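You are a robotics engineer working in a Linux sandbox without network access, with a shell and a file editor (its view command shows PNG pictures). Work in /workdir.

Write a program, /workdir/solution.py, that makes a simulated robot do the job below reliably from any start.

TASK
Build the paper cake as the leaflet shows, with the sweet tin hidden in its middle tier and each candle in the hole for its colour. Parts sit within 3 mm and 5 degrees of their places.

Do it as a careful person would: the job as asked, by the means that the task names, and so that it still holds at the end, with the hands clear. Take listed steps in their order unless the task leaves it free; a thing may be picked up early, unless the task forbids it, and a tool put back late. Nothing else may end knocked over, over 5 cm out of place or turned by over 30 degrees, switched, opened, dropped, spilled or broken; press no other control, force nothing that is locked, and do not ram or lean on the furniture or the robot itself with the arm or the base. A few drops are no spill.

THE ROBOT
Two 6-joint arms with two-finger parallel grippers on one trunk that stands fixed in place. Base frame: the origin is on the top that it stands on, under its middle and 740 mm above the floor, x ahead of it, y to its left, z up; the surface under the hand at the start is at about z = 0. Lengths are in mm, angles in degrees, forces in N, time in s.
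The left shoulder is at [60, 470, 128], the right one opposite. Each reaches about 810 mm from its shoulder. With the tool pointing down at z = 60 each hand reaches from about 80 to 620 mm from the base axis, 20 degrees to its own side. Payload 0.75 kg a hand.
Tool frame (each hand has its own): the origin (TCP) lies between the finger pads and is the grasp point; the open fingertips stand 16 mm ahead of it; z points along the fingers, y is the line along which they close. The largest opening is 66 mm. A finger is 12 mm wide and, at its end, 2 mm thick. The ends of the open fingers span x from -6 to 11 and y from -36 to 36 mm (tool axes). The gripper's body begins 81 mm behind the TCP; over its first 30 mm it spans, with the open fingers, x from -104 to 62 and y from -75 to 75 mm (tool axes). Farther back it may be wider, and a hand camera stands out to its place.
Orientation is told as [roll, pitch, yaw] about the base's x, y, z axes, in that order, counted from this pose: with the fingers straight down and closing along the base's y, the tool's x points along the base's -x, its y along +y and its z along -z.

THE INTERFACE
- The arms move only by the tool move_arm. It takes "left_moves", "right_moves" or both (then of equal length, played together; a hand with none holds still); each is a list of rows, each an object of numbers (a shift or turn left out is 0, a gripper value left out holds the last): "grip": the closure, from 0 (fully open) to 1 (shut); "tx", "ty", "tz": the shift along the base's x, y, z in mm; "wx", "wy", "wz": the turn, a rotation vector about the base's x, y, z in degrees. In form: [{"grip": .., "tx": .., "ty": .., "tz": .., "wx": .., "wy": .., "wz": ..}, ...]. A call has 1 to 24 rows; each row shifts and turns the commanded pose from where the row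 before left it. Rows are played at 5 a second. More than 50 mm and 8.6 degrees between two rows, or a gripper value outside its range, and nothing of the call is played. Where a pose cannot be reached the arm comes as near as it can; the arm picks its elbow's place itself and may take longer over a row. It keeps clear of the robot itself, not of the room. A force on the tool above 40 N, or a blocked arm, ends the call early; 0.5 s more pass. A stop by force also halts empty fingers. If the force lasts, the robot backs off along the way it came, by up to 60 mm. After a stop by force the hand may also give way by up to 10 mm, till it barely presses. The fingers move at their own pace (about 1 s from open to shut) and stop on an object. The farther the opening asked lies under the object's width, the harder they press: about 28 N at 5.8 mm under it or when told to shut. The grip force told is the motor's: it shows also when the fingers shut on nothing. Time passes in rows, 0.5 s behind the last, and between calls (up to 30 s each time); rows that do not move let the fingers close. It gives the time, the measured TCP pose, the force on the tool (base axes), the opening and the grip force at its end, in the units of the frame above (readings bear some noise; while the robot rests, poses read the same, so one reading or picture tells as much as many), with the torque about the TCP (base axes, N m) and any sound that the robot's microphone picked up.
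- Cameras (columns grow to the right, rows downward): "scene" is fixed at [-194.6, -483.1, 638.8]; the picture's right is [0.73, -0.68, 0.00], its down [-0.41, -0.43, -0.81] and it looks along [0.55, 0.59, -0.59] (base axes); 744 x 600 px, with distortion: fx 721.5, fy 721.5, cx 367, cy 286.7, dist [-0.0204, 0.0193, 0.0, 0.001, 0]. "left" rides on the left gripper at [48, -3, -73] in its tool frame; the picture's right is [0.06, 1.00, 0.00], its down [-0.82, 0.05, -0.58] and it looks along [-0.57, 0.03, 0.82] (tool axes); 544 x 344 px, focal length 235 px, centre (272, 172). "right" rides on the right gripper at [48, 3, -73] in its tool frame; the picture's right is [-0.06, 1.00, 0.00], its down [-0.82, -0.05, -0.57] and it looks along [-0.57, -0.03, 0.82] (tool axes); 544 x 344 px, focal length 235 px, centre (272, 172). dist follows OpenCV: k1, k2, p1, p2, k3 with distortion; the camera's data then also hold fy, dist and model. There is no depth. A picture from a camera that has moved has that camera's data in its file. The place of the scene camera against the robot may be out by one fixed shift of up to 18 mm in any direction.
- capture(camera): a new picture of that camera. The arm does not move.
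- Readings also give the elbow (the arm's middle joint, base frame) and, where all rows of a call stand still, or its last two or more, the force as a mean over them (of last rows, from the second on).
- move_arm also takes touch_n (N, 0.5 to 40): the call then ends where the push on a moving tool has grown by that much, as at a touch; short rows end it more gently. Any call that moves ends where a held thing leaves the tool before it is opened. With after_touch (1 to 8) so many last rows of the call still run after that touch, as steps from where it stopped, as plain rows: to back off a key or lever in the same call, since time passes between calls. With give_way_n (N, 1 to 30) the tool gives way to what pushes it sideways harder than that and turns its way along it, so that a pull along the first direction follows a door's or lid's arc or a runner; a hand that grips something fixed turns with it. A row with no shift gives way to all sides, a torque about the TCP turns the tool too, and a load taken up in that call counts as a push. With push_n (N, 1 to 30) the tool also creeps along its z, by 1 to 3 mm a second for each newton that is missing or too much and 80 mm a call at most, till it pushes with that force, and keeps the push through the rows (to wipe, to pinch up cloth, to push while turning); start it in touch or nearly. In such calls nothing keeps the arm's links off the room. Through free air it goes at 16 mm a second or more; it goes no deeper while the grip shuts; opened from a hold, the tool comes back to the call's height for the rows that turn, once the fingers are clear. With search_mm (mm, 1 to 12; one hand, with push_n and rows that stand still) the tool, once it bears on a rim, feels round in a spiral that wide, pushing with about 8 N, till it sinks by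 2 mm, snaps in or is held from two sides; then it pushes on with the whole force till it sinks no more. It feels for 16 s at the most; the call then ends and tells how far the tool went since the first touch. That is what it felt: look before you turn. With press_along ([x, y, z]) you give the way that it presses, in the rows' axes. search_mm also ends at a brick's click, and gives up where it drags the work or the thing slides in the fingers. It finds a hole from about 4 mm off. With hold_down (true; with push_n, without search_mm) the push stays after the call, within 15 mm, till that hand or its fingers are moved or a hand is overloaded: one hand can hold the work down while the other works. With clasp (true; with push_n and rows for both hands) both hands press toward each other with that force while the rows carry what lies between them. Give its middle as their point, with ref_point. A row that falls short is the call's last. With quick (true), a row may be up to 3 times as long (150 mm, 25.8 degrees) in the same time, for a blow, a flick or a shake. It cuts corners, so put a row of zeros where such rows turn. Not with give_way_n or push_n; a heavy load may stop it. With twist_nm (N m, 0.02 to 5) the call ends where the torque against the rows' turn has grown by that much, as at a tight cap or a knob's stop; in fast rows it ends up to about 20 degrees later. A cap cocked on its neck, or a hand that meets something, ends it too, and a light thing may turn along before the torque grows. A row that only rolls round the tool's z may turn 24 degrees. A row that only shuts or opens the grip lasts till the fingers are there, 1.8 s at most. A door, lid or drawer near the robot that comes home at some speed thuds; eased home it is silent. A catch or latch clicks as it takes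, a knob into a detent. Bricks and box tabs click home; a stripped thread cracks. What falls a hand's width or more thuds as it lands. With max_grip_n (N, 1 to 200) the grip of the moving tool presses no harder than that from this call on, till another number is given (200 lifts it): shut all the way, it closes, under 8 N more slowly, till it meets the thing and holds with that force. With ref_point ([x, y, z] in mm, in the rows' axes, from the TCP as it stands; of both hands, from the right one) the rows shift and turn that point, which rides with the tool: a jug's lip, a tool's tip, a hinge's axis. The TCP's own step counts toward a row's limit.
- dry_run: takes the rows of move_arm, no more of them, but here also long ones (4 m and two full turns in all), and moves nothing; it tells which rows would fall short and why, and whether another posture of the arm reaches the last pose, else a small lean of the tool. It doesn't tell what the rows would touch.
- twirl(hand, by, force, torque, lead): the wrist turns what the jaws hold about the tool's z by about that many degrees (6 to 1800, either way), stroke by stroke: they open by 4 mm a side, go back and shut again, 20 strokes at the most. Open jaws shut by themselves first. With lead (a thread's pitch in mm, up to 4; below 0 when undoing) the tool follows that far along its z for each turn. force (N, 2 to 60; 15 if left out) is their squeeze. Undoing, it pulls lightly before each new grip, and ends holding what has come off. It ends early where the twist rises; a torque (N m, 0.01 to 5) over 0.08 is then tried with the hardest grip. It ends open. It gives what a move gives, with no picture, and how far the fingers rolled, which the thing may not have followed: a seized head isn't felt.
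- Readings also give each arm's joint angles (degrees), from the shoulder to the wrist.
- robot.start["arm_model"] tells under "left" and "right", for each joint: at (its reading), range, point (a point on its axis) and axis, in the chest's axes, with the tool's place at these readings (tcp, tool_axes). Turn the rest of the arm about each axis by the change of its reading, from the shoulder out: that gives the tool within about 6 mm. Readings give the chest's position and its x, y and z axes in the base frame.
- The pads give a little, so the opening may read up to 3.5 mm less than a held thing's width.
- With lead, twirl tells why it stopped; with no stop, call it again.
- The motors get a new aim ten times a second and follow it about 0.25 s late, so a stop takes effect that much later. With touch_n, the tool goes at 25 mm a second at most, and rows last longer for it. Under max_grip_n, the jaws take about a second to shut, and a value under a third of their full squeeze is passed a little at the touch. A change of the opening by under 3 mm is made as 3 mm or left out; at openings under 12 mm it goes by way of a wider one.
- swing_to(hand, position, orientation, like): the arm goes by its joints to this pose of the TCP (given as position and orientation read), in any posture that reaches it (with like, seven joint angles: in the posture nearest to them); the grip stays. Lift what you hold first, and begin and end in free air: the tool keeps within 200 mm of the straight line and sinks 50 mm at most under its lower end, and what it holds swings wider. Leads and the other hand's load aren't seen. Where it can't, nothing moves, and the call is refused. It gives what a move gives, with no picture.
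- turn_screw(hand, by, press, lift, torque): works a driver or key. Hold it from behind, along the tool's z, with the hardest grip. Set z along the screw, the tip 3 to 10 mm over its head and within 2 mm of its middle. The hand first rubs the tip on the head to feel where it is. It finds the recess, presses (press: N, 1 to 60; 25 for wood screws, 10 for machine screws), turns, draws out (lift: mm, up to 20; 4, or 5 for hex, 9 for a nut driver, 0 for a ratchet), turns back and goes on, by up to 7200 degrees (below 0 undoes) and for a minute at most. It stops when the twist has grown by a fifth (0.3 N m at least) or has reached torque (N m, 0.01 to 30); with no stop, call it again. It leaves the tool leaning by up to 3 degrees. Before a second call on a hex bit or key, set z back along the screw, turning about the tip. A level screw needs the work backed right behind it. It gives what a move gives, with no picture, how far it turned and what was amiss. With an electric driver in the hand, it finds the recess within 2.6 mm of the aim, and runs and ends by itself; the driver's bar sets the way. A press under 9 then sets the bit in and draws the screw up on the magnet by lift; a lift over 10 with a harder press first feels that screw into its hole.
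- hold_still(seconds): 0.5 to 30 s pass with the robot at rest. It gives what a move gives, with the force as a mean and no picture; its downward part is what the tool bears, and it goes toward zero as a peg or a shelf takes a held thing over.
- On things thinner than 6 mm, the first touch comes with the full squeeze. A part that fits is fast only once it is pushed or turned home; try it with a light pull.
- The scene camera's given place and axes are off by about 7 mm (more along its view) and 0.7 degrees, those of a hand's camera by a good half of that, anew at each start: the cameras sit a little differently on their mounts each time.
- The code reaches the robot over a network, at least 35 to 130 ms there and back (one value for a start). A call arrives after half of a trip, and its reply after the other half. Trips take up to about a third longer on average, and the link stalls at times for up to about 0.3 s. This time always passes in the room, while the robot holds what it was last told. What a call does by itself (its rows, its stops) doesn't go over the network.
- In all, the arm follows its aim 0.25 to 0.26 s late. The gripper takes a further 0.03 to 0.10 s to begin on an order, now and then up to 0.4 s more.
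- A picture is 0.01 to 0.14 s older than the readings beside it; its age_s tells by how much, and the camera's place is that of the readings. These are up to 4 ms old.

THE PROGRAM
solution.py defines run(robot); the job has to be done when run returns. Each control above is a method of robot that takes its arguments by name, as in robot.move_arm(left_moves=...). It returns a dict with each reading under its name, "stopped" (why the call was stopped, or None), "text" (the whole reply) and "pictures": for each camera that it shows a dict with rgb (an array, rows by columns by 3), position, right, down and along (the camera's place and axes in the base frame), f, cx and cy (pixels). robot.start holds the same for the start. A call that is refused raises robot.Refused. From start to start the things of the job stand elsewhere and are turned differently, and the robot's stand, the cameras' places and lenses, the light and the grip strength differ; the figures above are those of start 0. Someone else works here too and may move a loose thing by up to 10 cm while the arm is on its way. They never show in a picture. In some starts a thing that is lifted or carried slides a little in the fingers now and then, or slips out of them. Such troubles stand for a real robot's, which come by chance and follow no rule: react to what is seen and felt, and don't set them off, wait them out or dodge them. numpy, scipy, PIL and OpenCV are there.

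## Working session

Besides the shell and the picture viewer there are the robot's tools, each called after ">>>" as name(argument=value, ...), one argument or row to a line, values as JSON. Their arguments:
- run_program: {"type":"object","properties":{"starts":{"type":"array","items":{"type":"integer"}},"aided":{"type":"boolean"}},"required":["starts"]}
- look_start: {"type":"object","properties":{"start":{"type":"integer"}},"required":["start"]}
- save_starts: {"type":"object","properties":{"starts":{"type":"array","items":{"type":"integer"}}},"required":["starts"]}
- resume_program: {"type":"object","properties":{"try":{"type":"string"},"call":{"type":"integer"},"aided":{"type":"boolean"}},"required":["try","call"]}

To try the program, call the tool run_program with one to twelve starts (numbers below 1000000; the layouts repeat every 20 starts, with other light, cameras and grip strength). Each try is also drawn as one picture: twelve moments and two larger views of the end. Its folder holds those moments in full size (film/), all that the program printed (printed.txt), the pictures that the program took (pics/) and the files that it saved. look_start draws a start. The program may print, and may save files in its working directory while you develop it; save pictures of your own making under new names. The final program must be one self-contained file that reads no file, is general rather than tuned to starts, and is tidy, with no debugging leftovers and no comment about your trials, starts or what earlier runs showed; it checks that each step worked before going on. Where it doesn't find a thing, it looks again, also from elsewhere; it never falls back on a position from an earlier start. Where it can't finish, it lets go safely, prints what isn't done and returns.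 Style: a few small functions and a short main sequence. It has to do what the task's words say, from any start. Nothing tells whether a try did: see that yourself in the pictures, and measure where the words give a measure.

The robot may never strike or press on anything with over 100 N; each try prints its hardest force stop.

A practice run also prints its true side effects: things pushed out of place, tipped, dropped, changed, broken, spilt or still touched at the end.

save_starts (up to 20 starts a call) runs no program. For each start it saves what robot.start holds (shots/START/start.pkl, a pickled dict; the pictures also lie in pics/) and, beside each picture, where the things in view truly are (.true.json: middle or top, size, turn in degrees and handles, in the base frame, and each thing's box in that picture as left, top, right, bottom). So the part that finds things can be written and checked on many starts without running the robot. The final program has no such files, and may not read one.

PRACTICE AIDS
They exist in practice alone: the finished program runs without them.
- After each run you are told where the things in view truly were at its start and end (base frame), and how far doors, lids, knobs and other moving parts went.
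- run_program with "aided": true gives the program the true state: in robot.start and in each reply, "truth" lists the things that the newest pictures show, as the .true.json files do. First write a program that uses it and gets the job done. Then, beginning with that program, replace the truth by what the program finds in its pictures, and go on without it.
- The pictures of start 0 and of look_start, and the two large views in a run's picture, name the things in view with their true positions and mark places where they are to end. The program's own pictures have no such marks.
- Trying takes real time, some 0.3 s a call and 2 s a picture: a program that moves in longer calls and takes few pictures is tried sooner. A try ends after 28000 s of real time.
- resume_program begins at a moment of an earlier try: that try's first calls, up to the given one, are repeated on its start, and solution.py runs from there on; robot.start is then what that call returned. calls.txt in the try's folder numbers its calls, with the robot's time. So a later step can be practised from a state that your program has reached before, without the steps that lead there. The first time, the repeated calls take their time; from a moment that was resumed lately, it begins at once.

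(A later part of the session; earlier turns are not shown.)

```bash
cd /workdir && ls -la && ls runs && wc -l src/*.py && cat src/a_geom.py src/b_parts.py
```

```text
total 140
drwxr-xr-x 10 agent agent  4096 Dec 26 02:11 .
drwxr-xr-x 22 root  root   4096 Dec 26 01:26 ..
drwxr-xr-x  2 agent agent  4096 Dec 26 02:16 __pycache__
-rwxr-xr-x  1 agent agent    54 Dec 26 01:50 build.sh
-rw-r--r--  1 agent agent 45507 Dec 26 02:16 core.py
-rw-r--r--  1 agent agent  1662 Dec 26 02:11 dev.py
-rw-r--r--  1 agent agent  2515 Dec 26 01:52 exp.py
-rw-r--r--  1 agent agent   950 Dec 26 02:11 fake.py
-rw-r--r--  1 agent agent  2879 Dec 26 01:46 kin.py
-rw-r--r--  1 agent agent  3414 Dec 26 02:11 meas.py
-rw-r--r--  1 agent agent   921 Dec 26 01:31 mont.py
drwxr-xr-x  3 agent agent  4096 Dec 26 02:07 old
drwxr-xr-x  2 agent agent  4096 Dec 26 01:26 pics
drwxr-xr-x 28 agent agent  4096 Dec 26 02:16 runs
drwxr-xr-x 22 agent agent  4096 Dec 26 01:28 shots
-rw-r--r--  1 agent agent   464 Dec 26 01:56 show.py
-rw-r--r--  1 agent agent  1186 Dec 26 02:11 solution.py
drwxr-xr-x  2 agent agent  4096 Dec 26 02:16 src
drwxr-xr-x  3 agent agent  4096 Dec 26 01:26 start0
-rw-r--r--  1 agent agent  1342 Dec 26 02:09 t3.py
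-rw-r--r--  1 agent agent   473 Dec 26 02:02 t4.py
-rw-r--r--  1 agent agent  1319 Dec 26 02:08 t5.py
drwxr-xr-x  2 agent agent  4096 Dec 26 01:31 v
002_start1
003_start0
004_start0
004_start4
004_start8
005_start0
006_start0
006_start1
006_start2
006_start3
006_start4
006_start5
006_start6
006_start7
006_start8
006_start9
007_start10
007_start11
007_start12
007_start13
007_start23
007_start27
008_start11
008_start12
008_start13
008_start27
  105 src/a_geom.py
  195 src/b_parts.py
  225 src/c_vision.py
  158 src/d_arm.py
  102 src/e_room.py
   78 src/f_calib.py
   15 src/g_survey.py
  878 total
import itertools
from collections import namedtuple

import cv2
import numpy as np
from scipy.optimize import least_squares
from scipy.sparse.csgraph import dijkstra
from scipy.spatial.distance import cdist
from scipy.spatial.transform import Rotation

norm = np.linalg.norm
UP = np.array([0.0, 0.0, 1.0])
RANDOM = np.random.default_rng(1)


class Trouble(Exception):
    """A step went wrong in a way that a fresh look may put right."""


# ---------------------------------------------------------------- poses and arm kinematics

def spin(axis, angle):
    """Rotation matrices about a coordinate axis (0, 1 or 2), one for each angle in radians."""
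    i, j = (axis + 1) % 3, (axis + 2) % 3
    turn = np.zeros(np.shape(angle) + (3, 3))
    turn[..., axis, axis] = 1
    turn[..., i, i] = turn[..., j, j] = np.cos(angle)
    turn[..., j, i] = np.sin(angle)
    turn[..., i, j] = -turn[..., j, i]
    return turn


def frame(turn=np.eye(3), place=(0, 0, 0)):
    pose = np.zeros(np.broadcast_shapes(np.shape(turn)[:-2], np.shape(place)[:-1]) + (4, 4))
    pose[..., :3, :3], pose[..., :3, 3], pose[..., 3, 3] = turn, place, 1
    return pose


def inverse(pose):
    back = np.swapaxes(pose[..., :3, :3], -1, -2)
    return frame(back, -(back @ pose[..., :3, 3:])[..., 0])


def apply(pose, points):
    return np.asarray(points, float) @ np.swapaxes(pose[..., :3, :3], -1, -2) + (
        pose[:3, 3] if pose.ndim == 2 else pose[..., None, :3, 3])


def shifted(pose, by):
    return frame(place=by) @ pose


def to_pose(six):
    """A pose from a rotation vector in degrees and a shift; to_six is the reverse."""
    return frame(Rotation.from_rotvec(six[..., :3], degrees=True).as_matrix(), six[..., 3:])


def to_six(pose):
    return np.concatenate([Rotation.from_matrix(pose[..., :3, :3]).as_rotvec(degrees=True), pose[..., :3, 3]], -1)


def unit(vectors):
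    return vectors / (norm(vectors, axis=-1, keepdims=True) + 1e-9)


def ramp(value, low, high):
    return np.clip((value - low) / (high - low), 0, 1)


TOOL_DOWN = np.diag([-1.0, 1.0, -1.0])
UPPER_ARM, FOREARM, HAND = np.array([59.55, 0, 300]), 300, 200
JOINT_LOW = np.radians([-140, -80, 33, -160, 16, -160])
JOINT_HIGH = np.radians([140, 63, 165, 160, 116, 160])


def forward(joints):
    """Tool pose and elbow from the shoulder. Joints: waist, shoulder, elbow, forearm roll, wrist pitch, wrist roll."""
    q = np.moveaxis(joints, -1, 0)
    upper = spin(2, q[0]) @ spin(1, q[1])
    fore = upper @ spin(1, q[2] - np.pi / 2)
    tool = fore @ spin(0, q[3]) @ spin(1, q[4] + np.pi / 2) @ spin(2, q[5])
    elbow = upper @ UPPER_ARM
    return frame(tool, elbow + FOREARM * fore[..., 0] + HAND * tool[..., 2]), elbow


def backward(pose):
    """Joints for a tool pose, elbow up and wrist bent down. Out of reach gives a straight elbow."""
    wrist = pose[..., :3, 3] - HAND * pose[..., :3, 2]
    upper, crank = norm(UPPER_ARM), np.arctan2(UPPER_ARM[0], UPPER_ARM[2])
    bend = np.arccos(np.clip(((wrist ** 2).sum(-1) - upper ** 2 - FOREARM ** 2) / (2 * upper * FOREARM), -1, 1))
    waist = np.arctan2(wrist[..., 1], wrist[..., 0])
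    lean = (np.arctan2(norm(wrist[..., :2], axis=-1), wrist[..., 2])
            - np.arctan2(FOREARM * np.sin(bend), upper + FOREARM * np.cos(bend)))
    rest = np.swapaxes(spin(2, waist) @ spin(1, lean + bend - np.pi / 2), -1, -2) @ pose[..., :3, :3]
    return np.stack([waist, lean - crank, bend + crank, np.arctan2(rest[..., 1, 2], -rest[..., 2, 2]),
                     np.arccos(np.clip(rest[..., 0, 2], -1, 1)), np.arctan2(rest[..., 0, 1], -rest[..., 0, 0])], -1)


def within_limits(joints, margin=0.0):
    return ((joints > JOINT_LOW + margin) & (joints < JOINT_HIGH - margin)).all(-1)


def leaning(heading, lean, roll=0.0):
    """Tool axes with the fingers leaning from straight down toward a heading (radians)."""
    return spin(2, heading) @ spin(1, -np.asarray(lean)) @ spin(2, roll) @ TOOL_DOWN


# ---------------------------------------------------------------- what the things look like

# Paints as (hue, hue tolerance, least saturation, most saturation); pale ones count by their brightness.
PAINTS = {
    "red": (0, 11, 0.5, 1), "orange": (26, 8, 0.7, 1), "yellow": (52, 9, 0.55, 1), "green": (125, 25, 0.28, 1),
    "blue": (220, 18, 0.4, 1), "purple": (272, 18, 0.42, 1), "pink": (333, 13, 0.25, 0.62),
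    "teal": (160, 22, 0.22, 1), "lilac": (272, 28, 0.17, 0.5), "gold": (42, 8, 0.7, 1),
    "crimson": (349, 13, 0.5, 1), "wood": (31, 13, 0.3, 0.75), "pale": (0, 360, -1, 0.24),
}
PAINT_TABLE = np.array(list(PAINTS.values()), float)
CANDLE_PAINTS = ("red", "orange", "yellow", "green", "blue", "purple", "pink")
SQUARE = np.array([[1, 1, 0], [-1, 1, 0], [-1, -1, 0], [1, -1, 0]], float)

Tube = namedtuple("Tube", "radius low high bore", defaults=[-1e3])
Block = namedtuple("Block", "middle half")
# edges: place, direction, way into the paint, normal, paint. skin: place, normal, area, paint.
Surface = namedtuple("Surface", "edges skin band", defaults=[np.zeros((0, 8)), None])


def samples(paint, points, *columns):
    columns = [np.broadcast_to(column, (len(points), np.shape(column)[-1])) for column in columns]
    return np.hstack([points, *columns, np.full((len(points), 1), list(PAINTS).index(paint))])


def spokes(count):
    return spin(2, np.arange(count) * 2 * np.pi / count)[..., 0]


def ring(radius, centre, paint, inside=True, facing=UP):
    """A round edge with the paint inside or outside it."""
    out = spokes(int(np.clip(radius * 1.5, 12, 48)))
    return Surface(samples(paint, centre + radius * out, np.cross(UP, out), -out if inside else out, facing))


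def filled(edges, area, halo=0):
    """A flat face within the edges; halo is the width of a border that has to look different."""
    points, middle, paint = edges[:, :3], edges[:, :3].mean(0), list(PAINTS)[int(edges[0, 12])]
    inner = np.vstack([middle + size * (points[first::step] - middle)
                       for size, first, step in ((0.92, 0, 2), (0.72, 1, 2), (0.4, 0, 3))])
    skin = [samples(paint, inner, edges[0, 9:12], [area / len(inner)])]
    if halo:
        skin.append(samples(paint, points - halo * edges[:, 6:9], edges[0, 9:12], [-0.6 * area / len(points)]))
    return Surface(edges, np.vstack(skin))


def disc(radius, height, paint, facing=UP, halo=0):
    return filled(ring(radius, height * UP, paint, True, facing).edges, np.pi * radius ** 2, halo)


def face(corners, paint, count, halo=0):
    """A flat face whose corners run anticlockwise; count is the number of samples on each side."""
    following = np.roll(corners, -1, 0)
    area = np.cross(corners, following).sum(0) / 2
    steps = (np.arange(count)[:, None] + 0.5) / count
    return filled(np.vstack([samples(paint, a + steps * (b - a), unit(b - a), unit(np.cross(area, b - a)), unit(area))
                             for a, b in zip(corners, following)]), norm(area), halo)


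def band(radius, low, high, paint, rims=(True, True)):
    """The side of a cylinder; rims tells whether its lower and upper ends show as edges."""
    out, few = spokes(int(np.clip(radius * 1.5, 16, 48))), spokes(int(np.clip(radius, 8, 20)))
    edges = [samples(paint, radius * out + height * UP, np.cross(UP, out), inward, out)[:len(out) * shows]
             for height, inward, shows in zip((low, high), (UP, -UP), rims)]
    heights = np.linspace(low, high, int((high - low) / 7) + 3)[1:-1]
    area = 2 * np.pi * radius * (high - low) / len(few) / len(heights)
    skin = [samples(paint, radius * few + height * UP, few, [area]) for height in heights]
    return Surface(np.vstack(edges), np.vstack(skin), (radius, low, high, paint))


class Shape:
    """Solids for room and sight, painted surfaces for the cameras, and the tilts (degrees) it can rest at."""

    def __init__(self, name, solids, surfaces=(), tilts=(0,)):
        self.name, self.solids, self.tilts = name, solids, tilts
        self.edges = np.vstack([surface.edges for surface in surfaces] + [np.zeros((0, 13))])
        self.skin = np.vstack([surface.skin for surface in surfaces] + [np.zeros((0, 8))])
        self.bands = [surface.band for surface in surfaces if surface.band]
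        self.hull = np.vstack([solid.middle + solid.half * np.array(list(itertools.product((-1, 0, 1), repeat=3)))
                               if isinstance(solid, Block) else
                               np.vstack([solid.radius * spokes(int(4 + solid.radius / 3)) + height * UP
                                          for height in (solid.low, (solid.low + solid.high) / 2, solid.high)])
                               for solid in solids])
        self.middle = (self.hull.min(0) + self.hull.max(0)) / 2 * UP
        self.size = norm(self.hull - self.middle, axis=1).max()

    def distance(self, points):
        """How far points in its own frame lie outside it; negative inside."""
        nearest, radial = np.inf, np.hypot(points[..., 0], points[..., 1])
        for solid in self.solids:
            if isinstance(solid, Block):
                past = np.moveaxis(np.abs(points - solid.middle) - solid.half, -1, 0)
            else:
                past = np.array([np.maximum(radial - solid.radius, solid.bore - radial),
                                 np.maximum(solid.low - points[..., 2], points[..., 2] - solid.high)])
            nearest = np.minimum(nearest, np.sqrt((np.maximum(past, 0) ** 2).sum(0)) + np.minimum(past.max(0), 0))
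        return nearest

    def outline(self, eye):
        """The edges that face an eye, with the side contours of the cylinders."""
        edges = [self.edges[(unit(eye - self.edges[:, :3]) * self.edges[:, 9:12]).sum(1) > 0.15]]
        for radius, low, high, paint in self.bands:
            if norm(eye[:2]) > 1.5 * radius and high - low > 4:
                heights = np.linspace(low, high, int((high - low) / 3) + 4)[1:-1, None]
                for side in (1, -1):
                    out = spin(2, np.arctan2(eye[1], eye[0]) + side * np.arccos(radius / norm(eye[:2])))[:, 0]
                    edges.append(samples(paint, radius * out + heights * UP, UP, -out, out))
        return np.vstack(edges)


def tray(name, inner_parts):
    rims = [Block((0, y, 9), (126, 2.5, 9)) for y in (-109, 109)] + [Block((x, 0, 9), (2.5, 111, 9)) for x in (-124, 124)]
    return Shape(name, [Block((0, 0, 4), (126, 111, 4))] + rims + inner_parts,
                 [face(SQUARE * [126, 111, 0] + 17 * UP, "wood", 20, halo=10)])


def star():
    corners = np.array([(10.5 if k % 2 else 24) * way for k, way in enumerate(spokes(10)[:, [1, 2, 0]])]) + 50 * UP
    front, back = corners + [0, 4, 0], corners - [0, 4, 0]
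    rim = [face(np.array([front[k], front[k - 1], back[k - 1], back[k]]), "gold", 2) for k in range(10)]
    return Shape("star", [Tube(3, 0, 40), Block((0, 0, 52), (23, 4, 22))],
                 [face(front, "gold", 4), face(back[::-1], "gold", 4), band(2.9, 0, 32, "wood", (True, False))] + rim,
                 (0, 90))


BOARD_TOP, TIER_TOP, BOSS_TOP = 12.0, 60.2, 68.0
CANDLE_HOLES = {paint: spin(2, np.radians(210 - 40 * k)) @ [66, 0, TIER_TOP] for k, paint in enumerate(CANDLE_PAINTS)}
ROSE_HOLES = 80 * SQUARE + BOARD_TOP * UP
CAKE = Shape("cake base", [Block((0, 0, 6), (100, 100, 6)), Tube(80, BOARD_TOP, TIER_TOP), Tube(43.5, TIER_TOP, BOSS_TOP)],
             [ring(79.9, TIER_TOP * UP, "pale"), face(100.2 * SQUARE + BOARD_TOP * UP, "pale", 14)]
             + [ring(radius, hole, paint, radius > 10) for paint, hole in CANDLE_HOLES.items() for radius in (11.9, 6.0)]
             + [ring(3.9, hole, "pale", False) for hole in ROSE_HOLES])
TIN = Shape("sweet tin", [Tube(22, 0, 18)],
            [band(22, 0, 18, "red"), Surface(ring(22, 18 * UP, "red").edges, disc(22, 18, "red").skin[:16]),
             disc(22, 0, "red", -UP)], (0, 90, 180))
DRUM = Shape("drum", [Tube(47, 0, 42, 44)],
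             [band(47, 2.5, 25, "teal", (True, False)), ring(47, 42 * UP, "pale"), ring(44, 42 * UP, "pale", False)],
             (0, 90, 180))
LID = Shape("lid", [Tube(43.5, 0, 6), Tube(49, 6, 9.5), Tube(17, 9.5, 24.5)],
            [disc(49, 9.5, "pale", halo=6), ring(17, 24.5 * UP, "pale")], (0, 20))
TOP_TIER = Shape("top tier", [Tube(27, 0, 38)],
                 [band(27, 2.5, 23, "lilac", (True, False)), disc(27, 38, "pale"), ring(3.4, 38 * UP, "pale", False)],
                 (0, 90, 180))
STAR = star()
CANDLES = {paint: Shape(paint + " candle", [Tube(5.9, 0, 62), Tube(2.5, 62, 76)],
                        [band(5.9, 0, 62, paint), disc(5.9, 62, paint), disc(5.9, 0, paint, -UP)], (0, 90))
           for paint in CANDLE_PAINTS}
ROSE = Shape("rose", [Tube(3.3, 0, 8.5), Tube(13.2, 8.5, 10), Tube(12, 10, 24)],
             [band(12, 10, 22, "crimson"), disc(12, 22.5, "crimson"), band(13.2, 8.5, 10, "green"),
              disc(13.2, 8.5, "green", -UP), band(3.3, 0, 8.5, "green", (True, False))._replace(skin=np.zeros((0, 8)))],
             (0, 41, 65, 90, 135, 180))
PARTS_TRAY = tray("parts tray", [Block((0, 0, 9), (3, 111, 9))])
RACK_TRAY = tray("rack tray", [Block((x, 0, 11), (12, 100, 11)) for x in (-85, 0, 85)])
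TRAYS = PARTS_TRAY, RACK_TRAY
LEAFLET = Shape("leaflet", [Block((0, 6, 151), (210, 6, 150))],
                [face((SQUARE * [210, 148.5, 0] + [0, 152, 0])[:, [0, 2, 1]], "pale", 20, halo=15)], (-30,))
BACK_WALL = Shape("room kept for the leaflet", [Block((0, 6, 151), (450, 6, 150))])
TRUNK = Shape("trunk", [Tube(70, 0, 100), Tube(45, 100, 800)])


class Thing:
    """A shape and where it is: in the room, or riding on a hand or on the cake."""

    def __init__(self, shape, pose=None):
        self.shape, self.carrier, self.local = shape, None, pose

    @property
    def pose(self):
        return self.local if self.carrier is None else self.carrier.pose @ self.local

    def put(self, pose, carrier=None):
        self.carrier, self.local = carrier, pose if carrier is None else inverse(carrier.pose) @ pose

    @property
    def middle(self):
        return apply(self.pose, self.shape.middle)


def distance(things, points, most):
    """How far each point is from the nearest of the things, up to most."""
    gaps = np.full(points.shape[:-1], float(most))
    for thing in things:
        offset = points - thing.middle
        near = np.einsum("...i,...i", offset, offset) < (thing.shape.size + most) ** 2
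        if near.any():
            gaps[near] = np.minimum(gaps[near], thing.shape.distance(apply(inverse(thing.pose), points[near])))
    return gaps


def hidden(things, points, eyes, start=1.5):
    """Whether the things stand between each point and its eye."""
    ray = eyes - points
    reach = np.minimum(start + np.cumsum(np.minimum(np.arange(40), 8.0)), norm(ray, axis=-1, keepdims=True))
    return distance(things, points[..., None, :] + reach[..., None] * unit(ray)[..., None, :], 0).min(-1) < -0.1
```

```bash
cd /workdir && cat src/c_vision.py src/d_arm.py
```

```text
# ---------------------------------------------------------------- seeing

def likeness(rgb, paints):
    """How much each colour looks like a paint (rows of PAINT_TABLE), from 0 to 1."""
    hue, saturation, value = np.moveaxis(cv2.cvtColor(np.maximum(rgb, 1e-3), cv2.COLOR_RGB2HSV), -1, 0)
    middle, tolerance, least, most = np.moveaxis(np.asarray(paints, np.float32), -1, 0)
    off = np.abs((hue - middle + 180) % 360 - 180)
    return (ramp(off, 1.5 * tolerance, 0.7 * tolerance) * ramp(saturation, least - 0.12, least + 0.04)
            * ramp(saturation, most + 0.1, most) * np.where(least < 0, ramp(value, 0.15, 1), ramp(value, 0.04, 0.1)))


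# A finger's sections in the tool frame: z, least and most x, inner and outer y from half the opening.
FINGER = np.array([[16, -5, 5, 0, 2], [0, -11, 11, 1, 10], [-20, -21, 18, 4, 19], [-45, -32, 27, 7, 26],
                   [-58, -28, 27, 7, 29]])


class Picture:
    """A hand camera's picture. Its place follows the arm's calibration as that gets better."""

    def __init__(self, arm, shot):
        self.arm, self.joints = arm, arm.read.copy()
        self.focal, self.centre = shot["f"], np.array([shot["cx"], shot["cy"]])
        self.rgb = cv2.GaussianBlur(shot["rgb"].astype(np.float32) / 255, (0, 0), 0.6)
        self.size = np.array(self.rgb.shape[1::-1])
        self.fingers = self.finger_mask()
        self.maps = {}

    def finger_mask(self):
        mask = np.zeros(self.rgb.shape[:2], np.uint8)
        for side in (1, -1):
            corners = [[x, side * (self.arm.opening / 2 + y), row[0]] for row in FINGER for x in row[1:3] for y in row[3:]]
            pixels = self.pixels(apply(inverse(self.camera) @ self.arm.pose, corners))
            cv2.fillConvexPoly(mask, cv2.convexHull(pixels.astype(np.int32)), 1)
        return cv2.dilate(mask, np.ones((5, 5), np.uint8)) > 0

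    @property
    def camera(self):
        return self.arm.camera(self.joints)

    def pixels(self, seen):
        return seen[..., :2] / np.maximum(seen[..., 2:], 1) * self.focal + self.centre

    def look_up(self, pixels):
        """Array indices of pixels, and whether they show the room rather than a finger or nothing."""
        inside = ((pixels > 3) & (pixels < self.size - 4)).all(-1)
        whole = np.where(inside[..., None], pixels + 0.5, 0).astype(int)
        index = whole[..., 1], whole[..., 0]
        return index, inside & ~self.fingers[index]

    def painted(self, points, paint):
        """The likeness to a paint where points show, and whether they show."""
        if paint not in self.maps:
            self.maps[paint] = (255 * likeness(self.rgb, PAINTS[paint])).astype(np.uint8)
        index, shown = self.look_up(self.pixels(apply(inverse(self.camera), points)))
        return self.maps[paint][index] * shown / np.float32(255), shown

    def match(self, thing, reach, others):
        """Seeks a thing's edges near their places. Rows: point, plane it has to lie in (scaled to pixels), found."""
        camera, pose = self.camera, thing.pose
        edges = thing.shape.outline(apply(inverse(pose), camera[:3, 3]))
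        to_camera = inverse(camera) @ pose
        seen = apply(to_camera, edges[:, :3])
        keep = self.look_up(self.pixels(seen))[1] & (seen[:, 2] > 30)
        keep[keep] = ~hidden(others, apply(pose, edges[keep, :3]), camera[:3, 3])
        edges, seen = edges[keep], seen[keep]
        if not len(edges):
            return np.zeros((0, 8))
        start = self.pixels(seen)
        along, inward = (self.pixels(seen + 0.1 * edges[:, k:k + 3] @ to_camera[:3, :3].T) - start for k in (3, 6))
        out = unit(along)[:, ::-1] * [1, -1]
        out *= -np.sign((out * inward).sum(1, keepdims=True))
        found, good = self.step_edges(start, out, edges[:, 12].astype(int), reach)
        plane = np.c_[out * self.focal, -((found - self.centre) * out).sum(1)] / seen[:, 2:] @ camera[:3, :3].T
        return np.c_[apply(pose, edges[:, :3]), plane, plane @ camera[:3, 3], good]

    def step_edges(self, start, out, paints, reach):
        """Where each paint ends on a line through start, to a fraction of a pixel, and whether it does."""
        steps = np.arange(-reach - 2.5, reach + 2.6, 0.5)
        line = (start[:, None] + steps[:, None] * out[:, None]).astype(np.float32)
        colours = cv2.remap(self.rgb, line[..., 0], line[..., 1], cv2.INTER_CUBIC, borderMode=cv2.BORDER_REPLICATE)
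        painted = likeness(colours, PAINT_TABLE[paints, None])
        contrast = norm(colours[:, 5:-3] - colours[:, 3:-5], axis=2)
        inner, outer, steps = painted[:, :-8], painted[:, 8:], steps[4:-4]
        peak = (contrast[:, 1:-1] >= contrast[:, :-2]) & (contrast[:, 1:-1] >= contrast[:, 2:])
        score = (contrast * np.maximum(inner - 0.75 * outer, 0) * np.exp(-0.5 * (steps / reach) ** 2))[:, 1:-1] * peak
        row, best = np.arange(len(start)), score.argmax(1) + 1
        before, top, after = (contrast[row, best + k] for k in (-1, 0, 1))
        offset = steps[best] + 0.25 * np.clip((after - before) / np.maximum(2 * top - before - after, 1e-5), -1, 1)
        found = start + offset[:, None] * out
        return found, (score.max(1) > 0.003) & (top > 0.02) & (inner[row, best] > 0.25) & self.look_up(found)[1]


Fit = namedtuple("Fit", "pose information share count")


def fit(thing, pictures, room, doubt, reaches=(6, 3, 2), axes=None):
    """Lays the edges of a thing, and of what rides on it, onto the pictures.

    doubt tells how far it may be out: three turns and three shifts in the frame axes (its own if left out).
    """
    given, prior = thing.local, 1 / np.square(doubt)
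    origin, first = thing.pose if axes is None else axes, thing.pose
    group = [thing] + [other for other in room if other.carrier is thing]
    others = [other for other in set(room) | {thing} if other.shape is not STAR or thing.shape is not STAR]
    change = np.eye(4)
    for reach in reaches:
        thing.put(origin @ change @ inverse(origin) @ first, thing.carrier)
        rows = np.vstack([picture.match(member, reach, others) for picture in pictures for member in group])
        points, planes, levels = np.split(rows[rows[:, 7] > 0, :7], [3, 6], axis=1)
        points = apply(inverse(origin @ change), points)
        for scale in np.maximum(reach * np.array([0.5, 0.3, 0.2, 0.2]), 0.4):
            miss = (apply(origin @ change, points) * planes).sum(1) - levels[:, 0]
            local = planes @ (origin @ change)[:3, :3]
            slope = np.c_[np.radians(np.cross(points, local)), local]
            weighted = slope.T / (1 + (miss / scale) ** 2) / 0.5 ** 2
            information = weighted @ slope
            pull = weighted @ miss + prior * to_six(change)
            change = change @ to_pose(-np.linalg.solve(information + np.diag(prior), pull))
    thing.local = given
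    count = int((np.abs(miss) < 0.9).sum())
    return Fit(origin @ change @ inverse(origin) @ first, information, count / max(len(rows), 1), count)


def cover(shape, poses, pictures):
    """How well the shape's painted skin covers that paint in the pictures, for each pose: at best about 1."""
    skin, total = shape.skin, 0
    points, normals = apply(poses, skin[:, :3]), skin[:, 3:6] @ np.swapaxes(poses[:, :3, :3], 1, 2)
    for picture in pictures:
        weights = np.maximum((unit(picture.camera[:3, 3] - points) * normals).sum(-1), 0) * skin[:, 6]
        for paint in set(skin[:, 7]):
            own = skin[:, 7] == paint
            painted, shown = picture.painted(points[:, own], list(PAINTS)[int(paint)])
            total = total + ((painted - 0.4) * shown * weights[:, own]).sum(1)
    return total / (0.15 * np.maximum(skin[:, 6], 0).sum() * len(pictures))


def guess_cake(picture):
    """The likeliest poses of the cake, from where its coloured flowers show on the plane of its top."""
    cell, margin = 3, 26
    xs, ys = np.arange(60, 720, cell), np.arange(-420, 420, cell)
    plane = np.stack(np.broadcast_arrays(xs[:, None], ys, TIER_TOP), -1)
    spots = {}
    for paint in CANDLE_PAINTS:
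        narrow, wide = (cv2.GaussianBlur(picture.painted(plane, paint)[0], (0, 0), width / cell) for width in (7, 18))
        spots[paint] = np.sqrt(np.maximum(narrow - wide, 0))
    guesses = []
    for yaw in np.radians(np.arange(0, 360, 5)):
        score = 0
        for paint, hole in CANDLE_HOLES.items():
            i, j = np.round(spin(2, yaw)[:2] @ hole / cell).astype(int) + margin
            score = score + spots[paint][i:i + len(xs) - 2 * margin, j:j + len(ys) - 2 * margin]
        i, j = np.unravel_index(score.argmax(), score.shape)
        guesses.append((score[i, j], yaw, xs[i + margin], ys[j + margin]))
    return [frame(spin(2, yaw), [x, y, 0]) for _, yaw, x, y in sorted(guesses, reverse=True)[:3]]


def likely_places(shape, pictures, others, count):
    """Where on the table the pictures agree in showing the shape's paints."""
    cell, width = 4, max(7.0, 0.45 * np.ptp(shape.hull[:, 0]))
    xs, ys = np.arange(20, 700, cell), np.arange(-640, 640, cell)
    paints = [list(PAINTS)[int(paint)] for paint in set(shape.skin[:, 7])]
    places = []
    for height in {4 + shape.middle[2], 12}:
        plane = np.stack(np.broadcast_arrays(xs[:, None], ys, height), -1)
        votes, views = 0, 1
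        for picture in pictures:
            nearness = np.minimum(300 / norm(plane - picture.camera[:3, 3], axis=-1), 1.5) ** 2
            painted, shown = zip(*(picture.painted(plane, paint) for paint in paints))
            votes, views = votes + np.max(painted, 0) * nearness, views + shown[0] * nearness
        votes = np.where(distance(others, plane, 1) > 0, votes / views, 0)
        narrow, wide = (cv2.GaussianBlur(votes, (0, 0), size * width / cell) for size in (1, 2.5))
        peaks = (narrow - wide >= cv2.dilate(narrow - wide, np.ones((9, 9)))) & (narrow - wide > 0.004)
        places += zip((narrow - wide)[peaks], map(tuple, plane[peaks]))
    kept = []
    for _, place in sorted(places, reverse=True):
        if all(norm(np.subtract(place, other)[:2]) > 1.5 * width for other in kept):
            kept.append(place)
    return np.array(kept[:count])


def resting(shape, values):
    """Poses from rows of the middle's x and y, the support's height, yaw and tilt (degrees)."""
    turn = spin(2, np.radians(values[:, 3])) @ spin(0, np.radians(values[:, 4]))
    return frame(turn, np.c_[values[:, :2] - (turn @ shape.middle)[:, :2],
                             values[:, 2] - (turn[:, 2] @ shape.hull.T).min(1)])


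def evolve(shape, place, pictures, spread):
    """The resting pose near a place that covers the paint best, and how well."""
    loose = len(shape.tilts) > 1
    values = np.c_[RANDOM.normal(place[:2], spread, (300, 2)), RANDOM.choice([0, 8], 300) * loose,
                   RANDOM.uniform(0, 360, 300), RANDOM.choice(shape.tilts, 300)]
    for size in 0.72 ** np.arange(8):
        scores = cover(shape, resting(shape, values), pictures)
        best = values[np.argsort(-scores)[:10]]
        steps = size * np.array([spread, spread, 6 * loose, 35, 14 * loose]) * RANDOM.normal(size=(110, 5))
        values = np.vstack([best, np.repeat(best, 11, 0) + steps * (RANDOM.random((110, 5)) < 0.6)])
        values[:, 2] = np.clip(values[:, 2], -3, 24)
    return resting(shape, best[:1])[0], scores.max()


def showing(point, pictures, others, count=5):
    """The nearest pictures with a clear view of a point."""
    clear = [picture for picture in pictures if picture.painted(point, "pale")[1]
             and not hidden(others, point, picture.camera[:3, 3], 12)]
    return sorted(clear, key=lambda picture: norm(picture.camera[:3, 3] - point))[:count]


def recognise(shape, pictures, room, places=None, spread=None):
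    """Things of this shape that the pictures show and the room does not yet hold, the surest first."""
    others = [other for other in room if other.shape not in TRAYS]
    found = []
    for place in likely_places(shape, pictures, others, 7) if places is None else places:
        views = showing(place, pictures, others)
        if len(views) < 2:
            continue
        pose, covered = evolve(shape, place, views, spread or 3 + 0.2 * shape.size)
        thing = Thing(shape, pose)
        if covered > 0.2 and distance(others, thing.middle[None], 9)[0] > 4:
            doubt = [5, 5, 10, 5, 5, 5] if len(shape.tilts) > 1 else [0.3, 0.3, 5, 10, 10, 2]
            fitted = fit(thing, views, room, doubt, (8, 4, 2), frame(place=thing.middle))
            found.append((fitted.share * min(covered, 1), Thing(shape, fitted.pose), covered, fitted, len(views)))
    return sorted(found, key=lambda entry: -entry[0])


# ---------------------------------------------------------------- an arm

DEAD_BAND = np.radians([0.27, 0.62, 0.36, 0.12, 0.07, 0.27])  # how far friction holds each joint back
WIDEST = 66.0
# Balls that fill the hand, in the tool frame: x, y, z, radius. A finger's y counts from half the opening.
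FINGER_BALLS = np.array([[x, radius, z, radius] for z, radius, xs in (
    (14.5, 1.5, (-3.5, 3.5)), (8, 2.7, (-5, 5)), (0, 4.7, (-6.5, 6.5)), (-10, 7, (-9, 7)), (-22, 9.5, (-13, 9)),
    (-35, 11.5, (-17, 12)), (-48, 13, (-20, 14)), (-66, 14, (-15, 6))) for x in xs])
HAND_BALLS = np.array([[x, y, -87, 15] for x in (-20, 9) for y in range(-66, 67, 22)] + [
    [52, 0, -82, 13], [32, 0, -88, 8], [-18, 0, -115, 32], [-58, 0, -120, 20], [-84, 8, -116, 25], [-84, -8, -116, 25],
    [0, 0, -160, 42], [0, 0, -200, 42]], float)


class Arm:
    """One arm. Its joints truly stand a fixed offset from their readings; poses here are true ones."""

    def __init__(self, robot, side):
        self.robot, self.side = robot, side
        self.shoulder = np.array(robot.start["arm_model"][side]["point"][1]) + robot.start["chest position"]
        self.errors = np.zeros(18)  # six joint offsets, then how the camera and the shoulder sit (see to_pose)
        self.take_readings(robot.start)
        self.mount = inverse(self.pose) @ self.told_camera(robot.start["pictures"][side])
        self.aimed = self.read  # the readings that the present command should give
        self.lead = np.zeros(6)  # how far the command runs ahead of each joint to overcome its friction

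    def take_readings(self, reply):
        turn = Rotation.from_euler("xyz", reply[self.side + "_orientation"], degrees=True).as_matrix()
        self.read = backward(frame(turn @ TOOL_DOWN, reply[self.side + "_position"] - self.shoulder))
        self.opening = reply[self.side + "_opening"]

    @staticmethod
    def told_camera(shot):
        axes = np.array([shot["right"], shot["down"], shot["along"]]).T
        return frame(Rotation.from_matrix(axes).as_matrix(), shot["position"])

    @property
    def joints(self):
        return self.read + np.radians(self.errors[:6])

    @property
    def base(self):
        return shifted(to_pose(self.errors[12:]), self.shoulder)

    @property
    def pose(self):
        return self.tool(self.joints)

    def tool(self, joints):
        return self.base @ forward(joints)[0]

    def solve(self, poses):
        return backward(inverse(self.base) @ poses)

    def camera(self, read, errors=None):
        errors = self.errors if errors is None else errors
        tool = to_pose(errors[12:]) @ forward(read + np.radians(errors[:6]))[0]
        return shifted(tool @ to_pose(errors[6:12]) @ self.mount, self.shoulder)

    def look(self):
        shot = self.robot.capture(camera=self.side)["pictures"][self.side]
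        read = backward(shifted(self.told_camera(shot) @ inverse(self.mount), -self.shoulder))
        self.aimed, self.read = self.aimed + read - self.read, read
        return Picture(self, shot)

    def body(self, joints, opening, load=np.zeros((0, 3))):
        """Centres and radii of balls that fill the hand, points that it carries, and the arm, for rows of joints."""
        finger = FINGER_BALLS + [0, opening / 2, 0, 0]
        hand = np.vstack([finger, finger * [1, -1, 1, 1], HAND_BALLS, np.c_[load, np.zeros(len(load))]])
        tool, elbow = forward(joints)
        along = np.linspace(0.15, 1, 6)[:, None]
        forearm = (1 - along) * apply(tool, [[0, 0, -HAND]]) + along * elbow[:, None]
        centres = np.concatenate([apply(tool, hand[:, :3]), forearm, 0.75 * elbow[:, None]], 1)
        return apply(self.base, centres), np.r_[hand[:, 3], [42] * 5, 55, 55]

    def command(self):
        """The pose to ask for, allowing for friction and for how far gravity bends each joint."""
        tool, elbow = forward(self.aimed)
        out = spin(2, self.aimed[0])[:, 0]
        wrist, hand = tool[:3, 3] - HAND * tool[:3, 2], tool[:3, 3] - 110 * tool[:3, 2]
        roll_axis = unit(wrist - elbow)
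        twist = np.cross(UP, hand - wrist)
        sag = [0, out @ (3.0 * elbow + 0.7 * wrist + 1.3 * hand), out @ (0.7 * wrist + 1.3 * hand - 2.0 * elbow),
               9 * twist @ roll_axis, 3 * twist @ unit(np.cross(roll_axis, tool[:3, 2])), 0]
        return forward(self.aimed + self.lead - np.radians(sag) / 1000)[0]

    def play(self, path, touching=False):
        """Follows joint positions, one a row. Unless it may be touching, later moves start from where it got to."""
        poses = [self.command()]
        for target in np.asarray(path) - np.radians(self.errors[:6]):
            moves = np.abs(target - self.aimed) > 1e-4
            self.lead = np.where(moves, np.sign(target - self.aimed) * DEAD_BAND, self.lead)
            self.aimed = np.where(moves, target, self.aimed)
            poses.append(self.command())
        poses = np.array(poses + poses[-1:])
        turns = Rotation.from_matrix(poses[1:, :3, :3] @ np.swapaxes(poses[:-1, :3, :3], 1, 2)).as_rotvec(degrees=True)
        rows = [dict(zip(("tx", "ty", "tz", "wx", "wy", "wz"), move))
                for move in np.c_[np.diff(poses[:, :3, 3], axis=0), turns].tolist()]
        for first in range(0, len(rows), 24):
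            self.send(rows[first:first + 24])
        if not touching:
            self.aimed = self.read

    def send(self, rows, **options):
        reply = self.robot.move_arm(**{self.side + "_moves": rows}, **options)
        self.take_readings(reply)
        if reply["stopped"]:
            self.aimed, self.lead = self.read, np.zeros(6)
            raise Trouble(f"the {self.side} arm stopped: {reply['stopped']}")

    def follow(self, path, speeds, touching=False):
        """Plays a finely sampled path at so many mm a row, easing in and out."""
        gone = np.r_[0, np.cumsum(strides(self.tool(path)) + 1e-6)]
        speeds = np.minimum(speeds, np.minimum(4 + 0.9 * gone, 1.5 + 1.2 * (gone[-1] - gone)))
        speeds = (speeds + 0.7 * np.abs(gone - gone[:, None])).min(1)
        time = np.r_[0, np.cumsum(np.diff(gone) / speeds[1:])]
        marks = np.linspace(0, time[-1], int(time[-1]) + 2)[1:]
        self.play(np.stack([np.interp(marks, time, column) for column in path.T], 1), touching)

    def line(self, pose, speed=8, touching=False):
        """Moves the tool straight to a pose."""
        start = self.tool(self.aimed + np.radians(self.errors[:6]))
        six = to_six(inverse(start) @ pose)
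        path = self.solve(start @ to_pose(six * np.linspace(0, 1, 30)[:, None]))
        if not within_limits(path, -0.04).all():
            raise Trouble(f"the {self.side} arm cannot reach that far")
        self.follow(path, speed, touching)

    def creep(self, pose, point, touching=False):
        """A short exact move of a point on the tool. The sticky big joints do not reverse; the wrist makes up for it."""
        def miss(joints):
            tool = self.tool(joints)
            return np.r_[(apply(tool, point) - apply(pose, point)) / [0.1, 0.1, 0.3],
                         to_six(inverse(pose) @ tool)[:3] / 0.5, np.degrees(joints - start) / 5]

        start = self.aimed + np.radians(self.errors[:6])
        sticky = self.lead * [1, 1, 1, 0, 0, 1]
        limits = np.where(sticky > 0, start - 1e-6, -np.inf), np.where(sticky < 0, start + 1e-6, np.inf)
        self.follow(np.linspace(start, least_squares(miss, start, bounds=limits).x, 12), 3, touching)

    def settle(self, pose, point, within=0.2):
        """Brings a point on the tool exactly to where it lies at the given pose."""
        for _ in range(5):
            miss = apply(self.pose, point) - apply(pose, point)
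            if norm(miss * [1, 1, 0.25]) < within:
                return
            self.line(pose, 4) if norm(miss) > 4 else self.creep(pose, point)

    def open_to(self, width, **options):
        self.send([{"grip": float(np.clip(1 - width / WIDEST, 0, 1))}], **options)


def strides(poses):
    """The length of each step along poses, a degree counting as 5 mm."""
    steps = inverse(poses[..., :-1, :, :]) @ poses[..., 1:, :, :]
    angle = np.arccos(np.clip((np.trace(steps, axis1=-2, axis2=-1) - 2) / 2, -1, 1))
    return np.maximum(norm(steps[..., :3, 3], axis=-1), 5 * np.degrees(angle))
```

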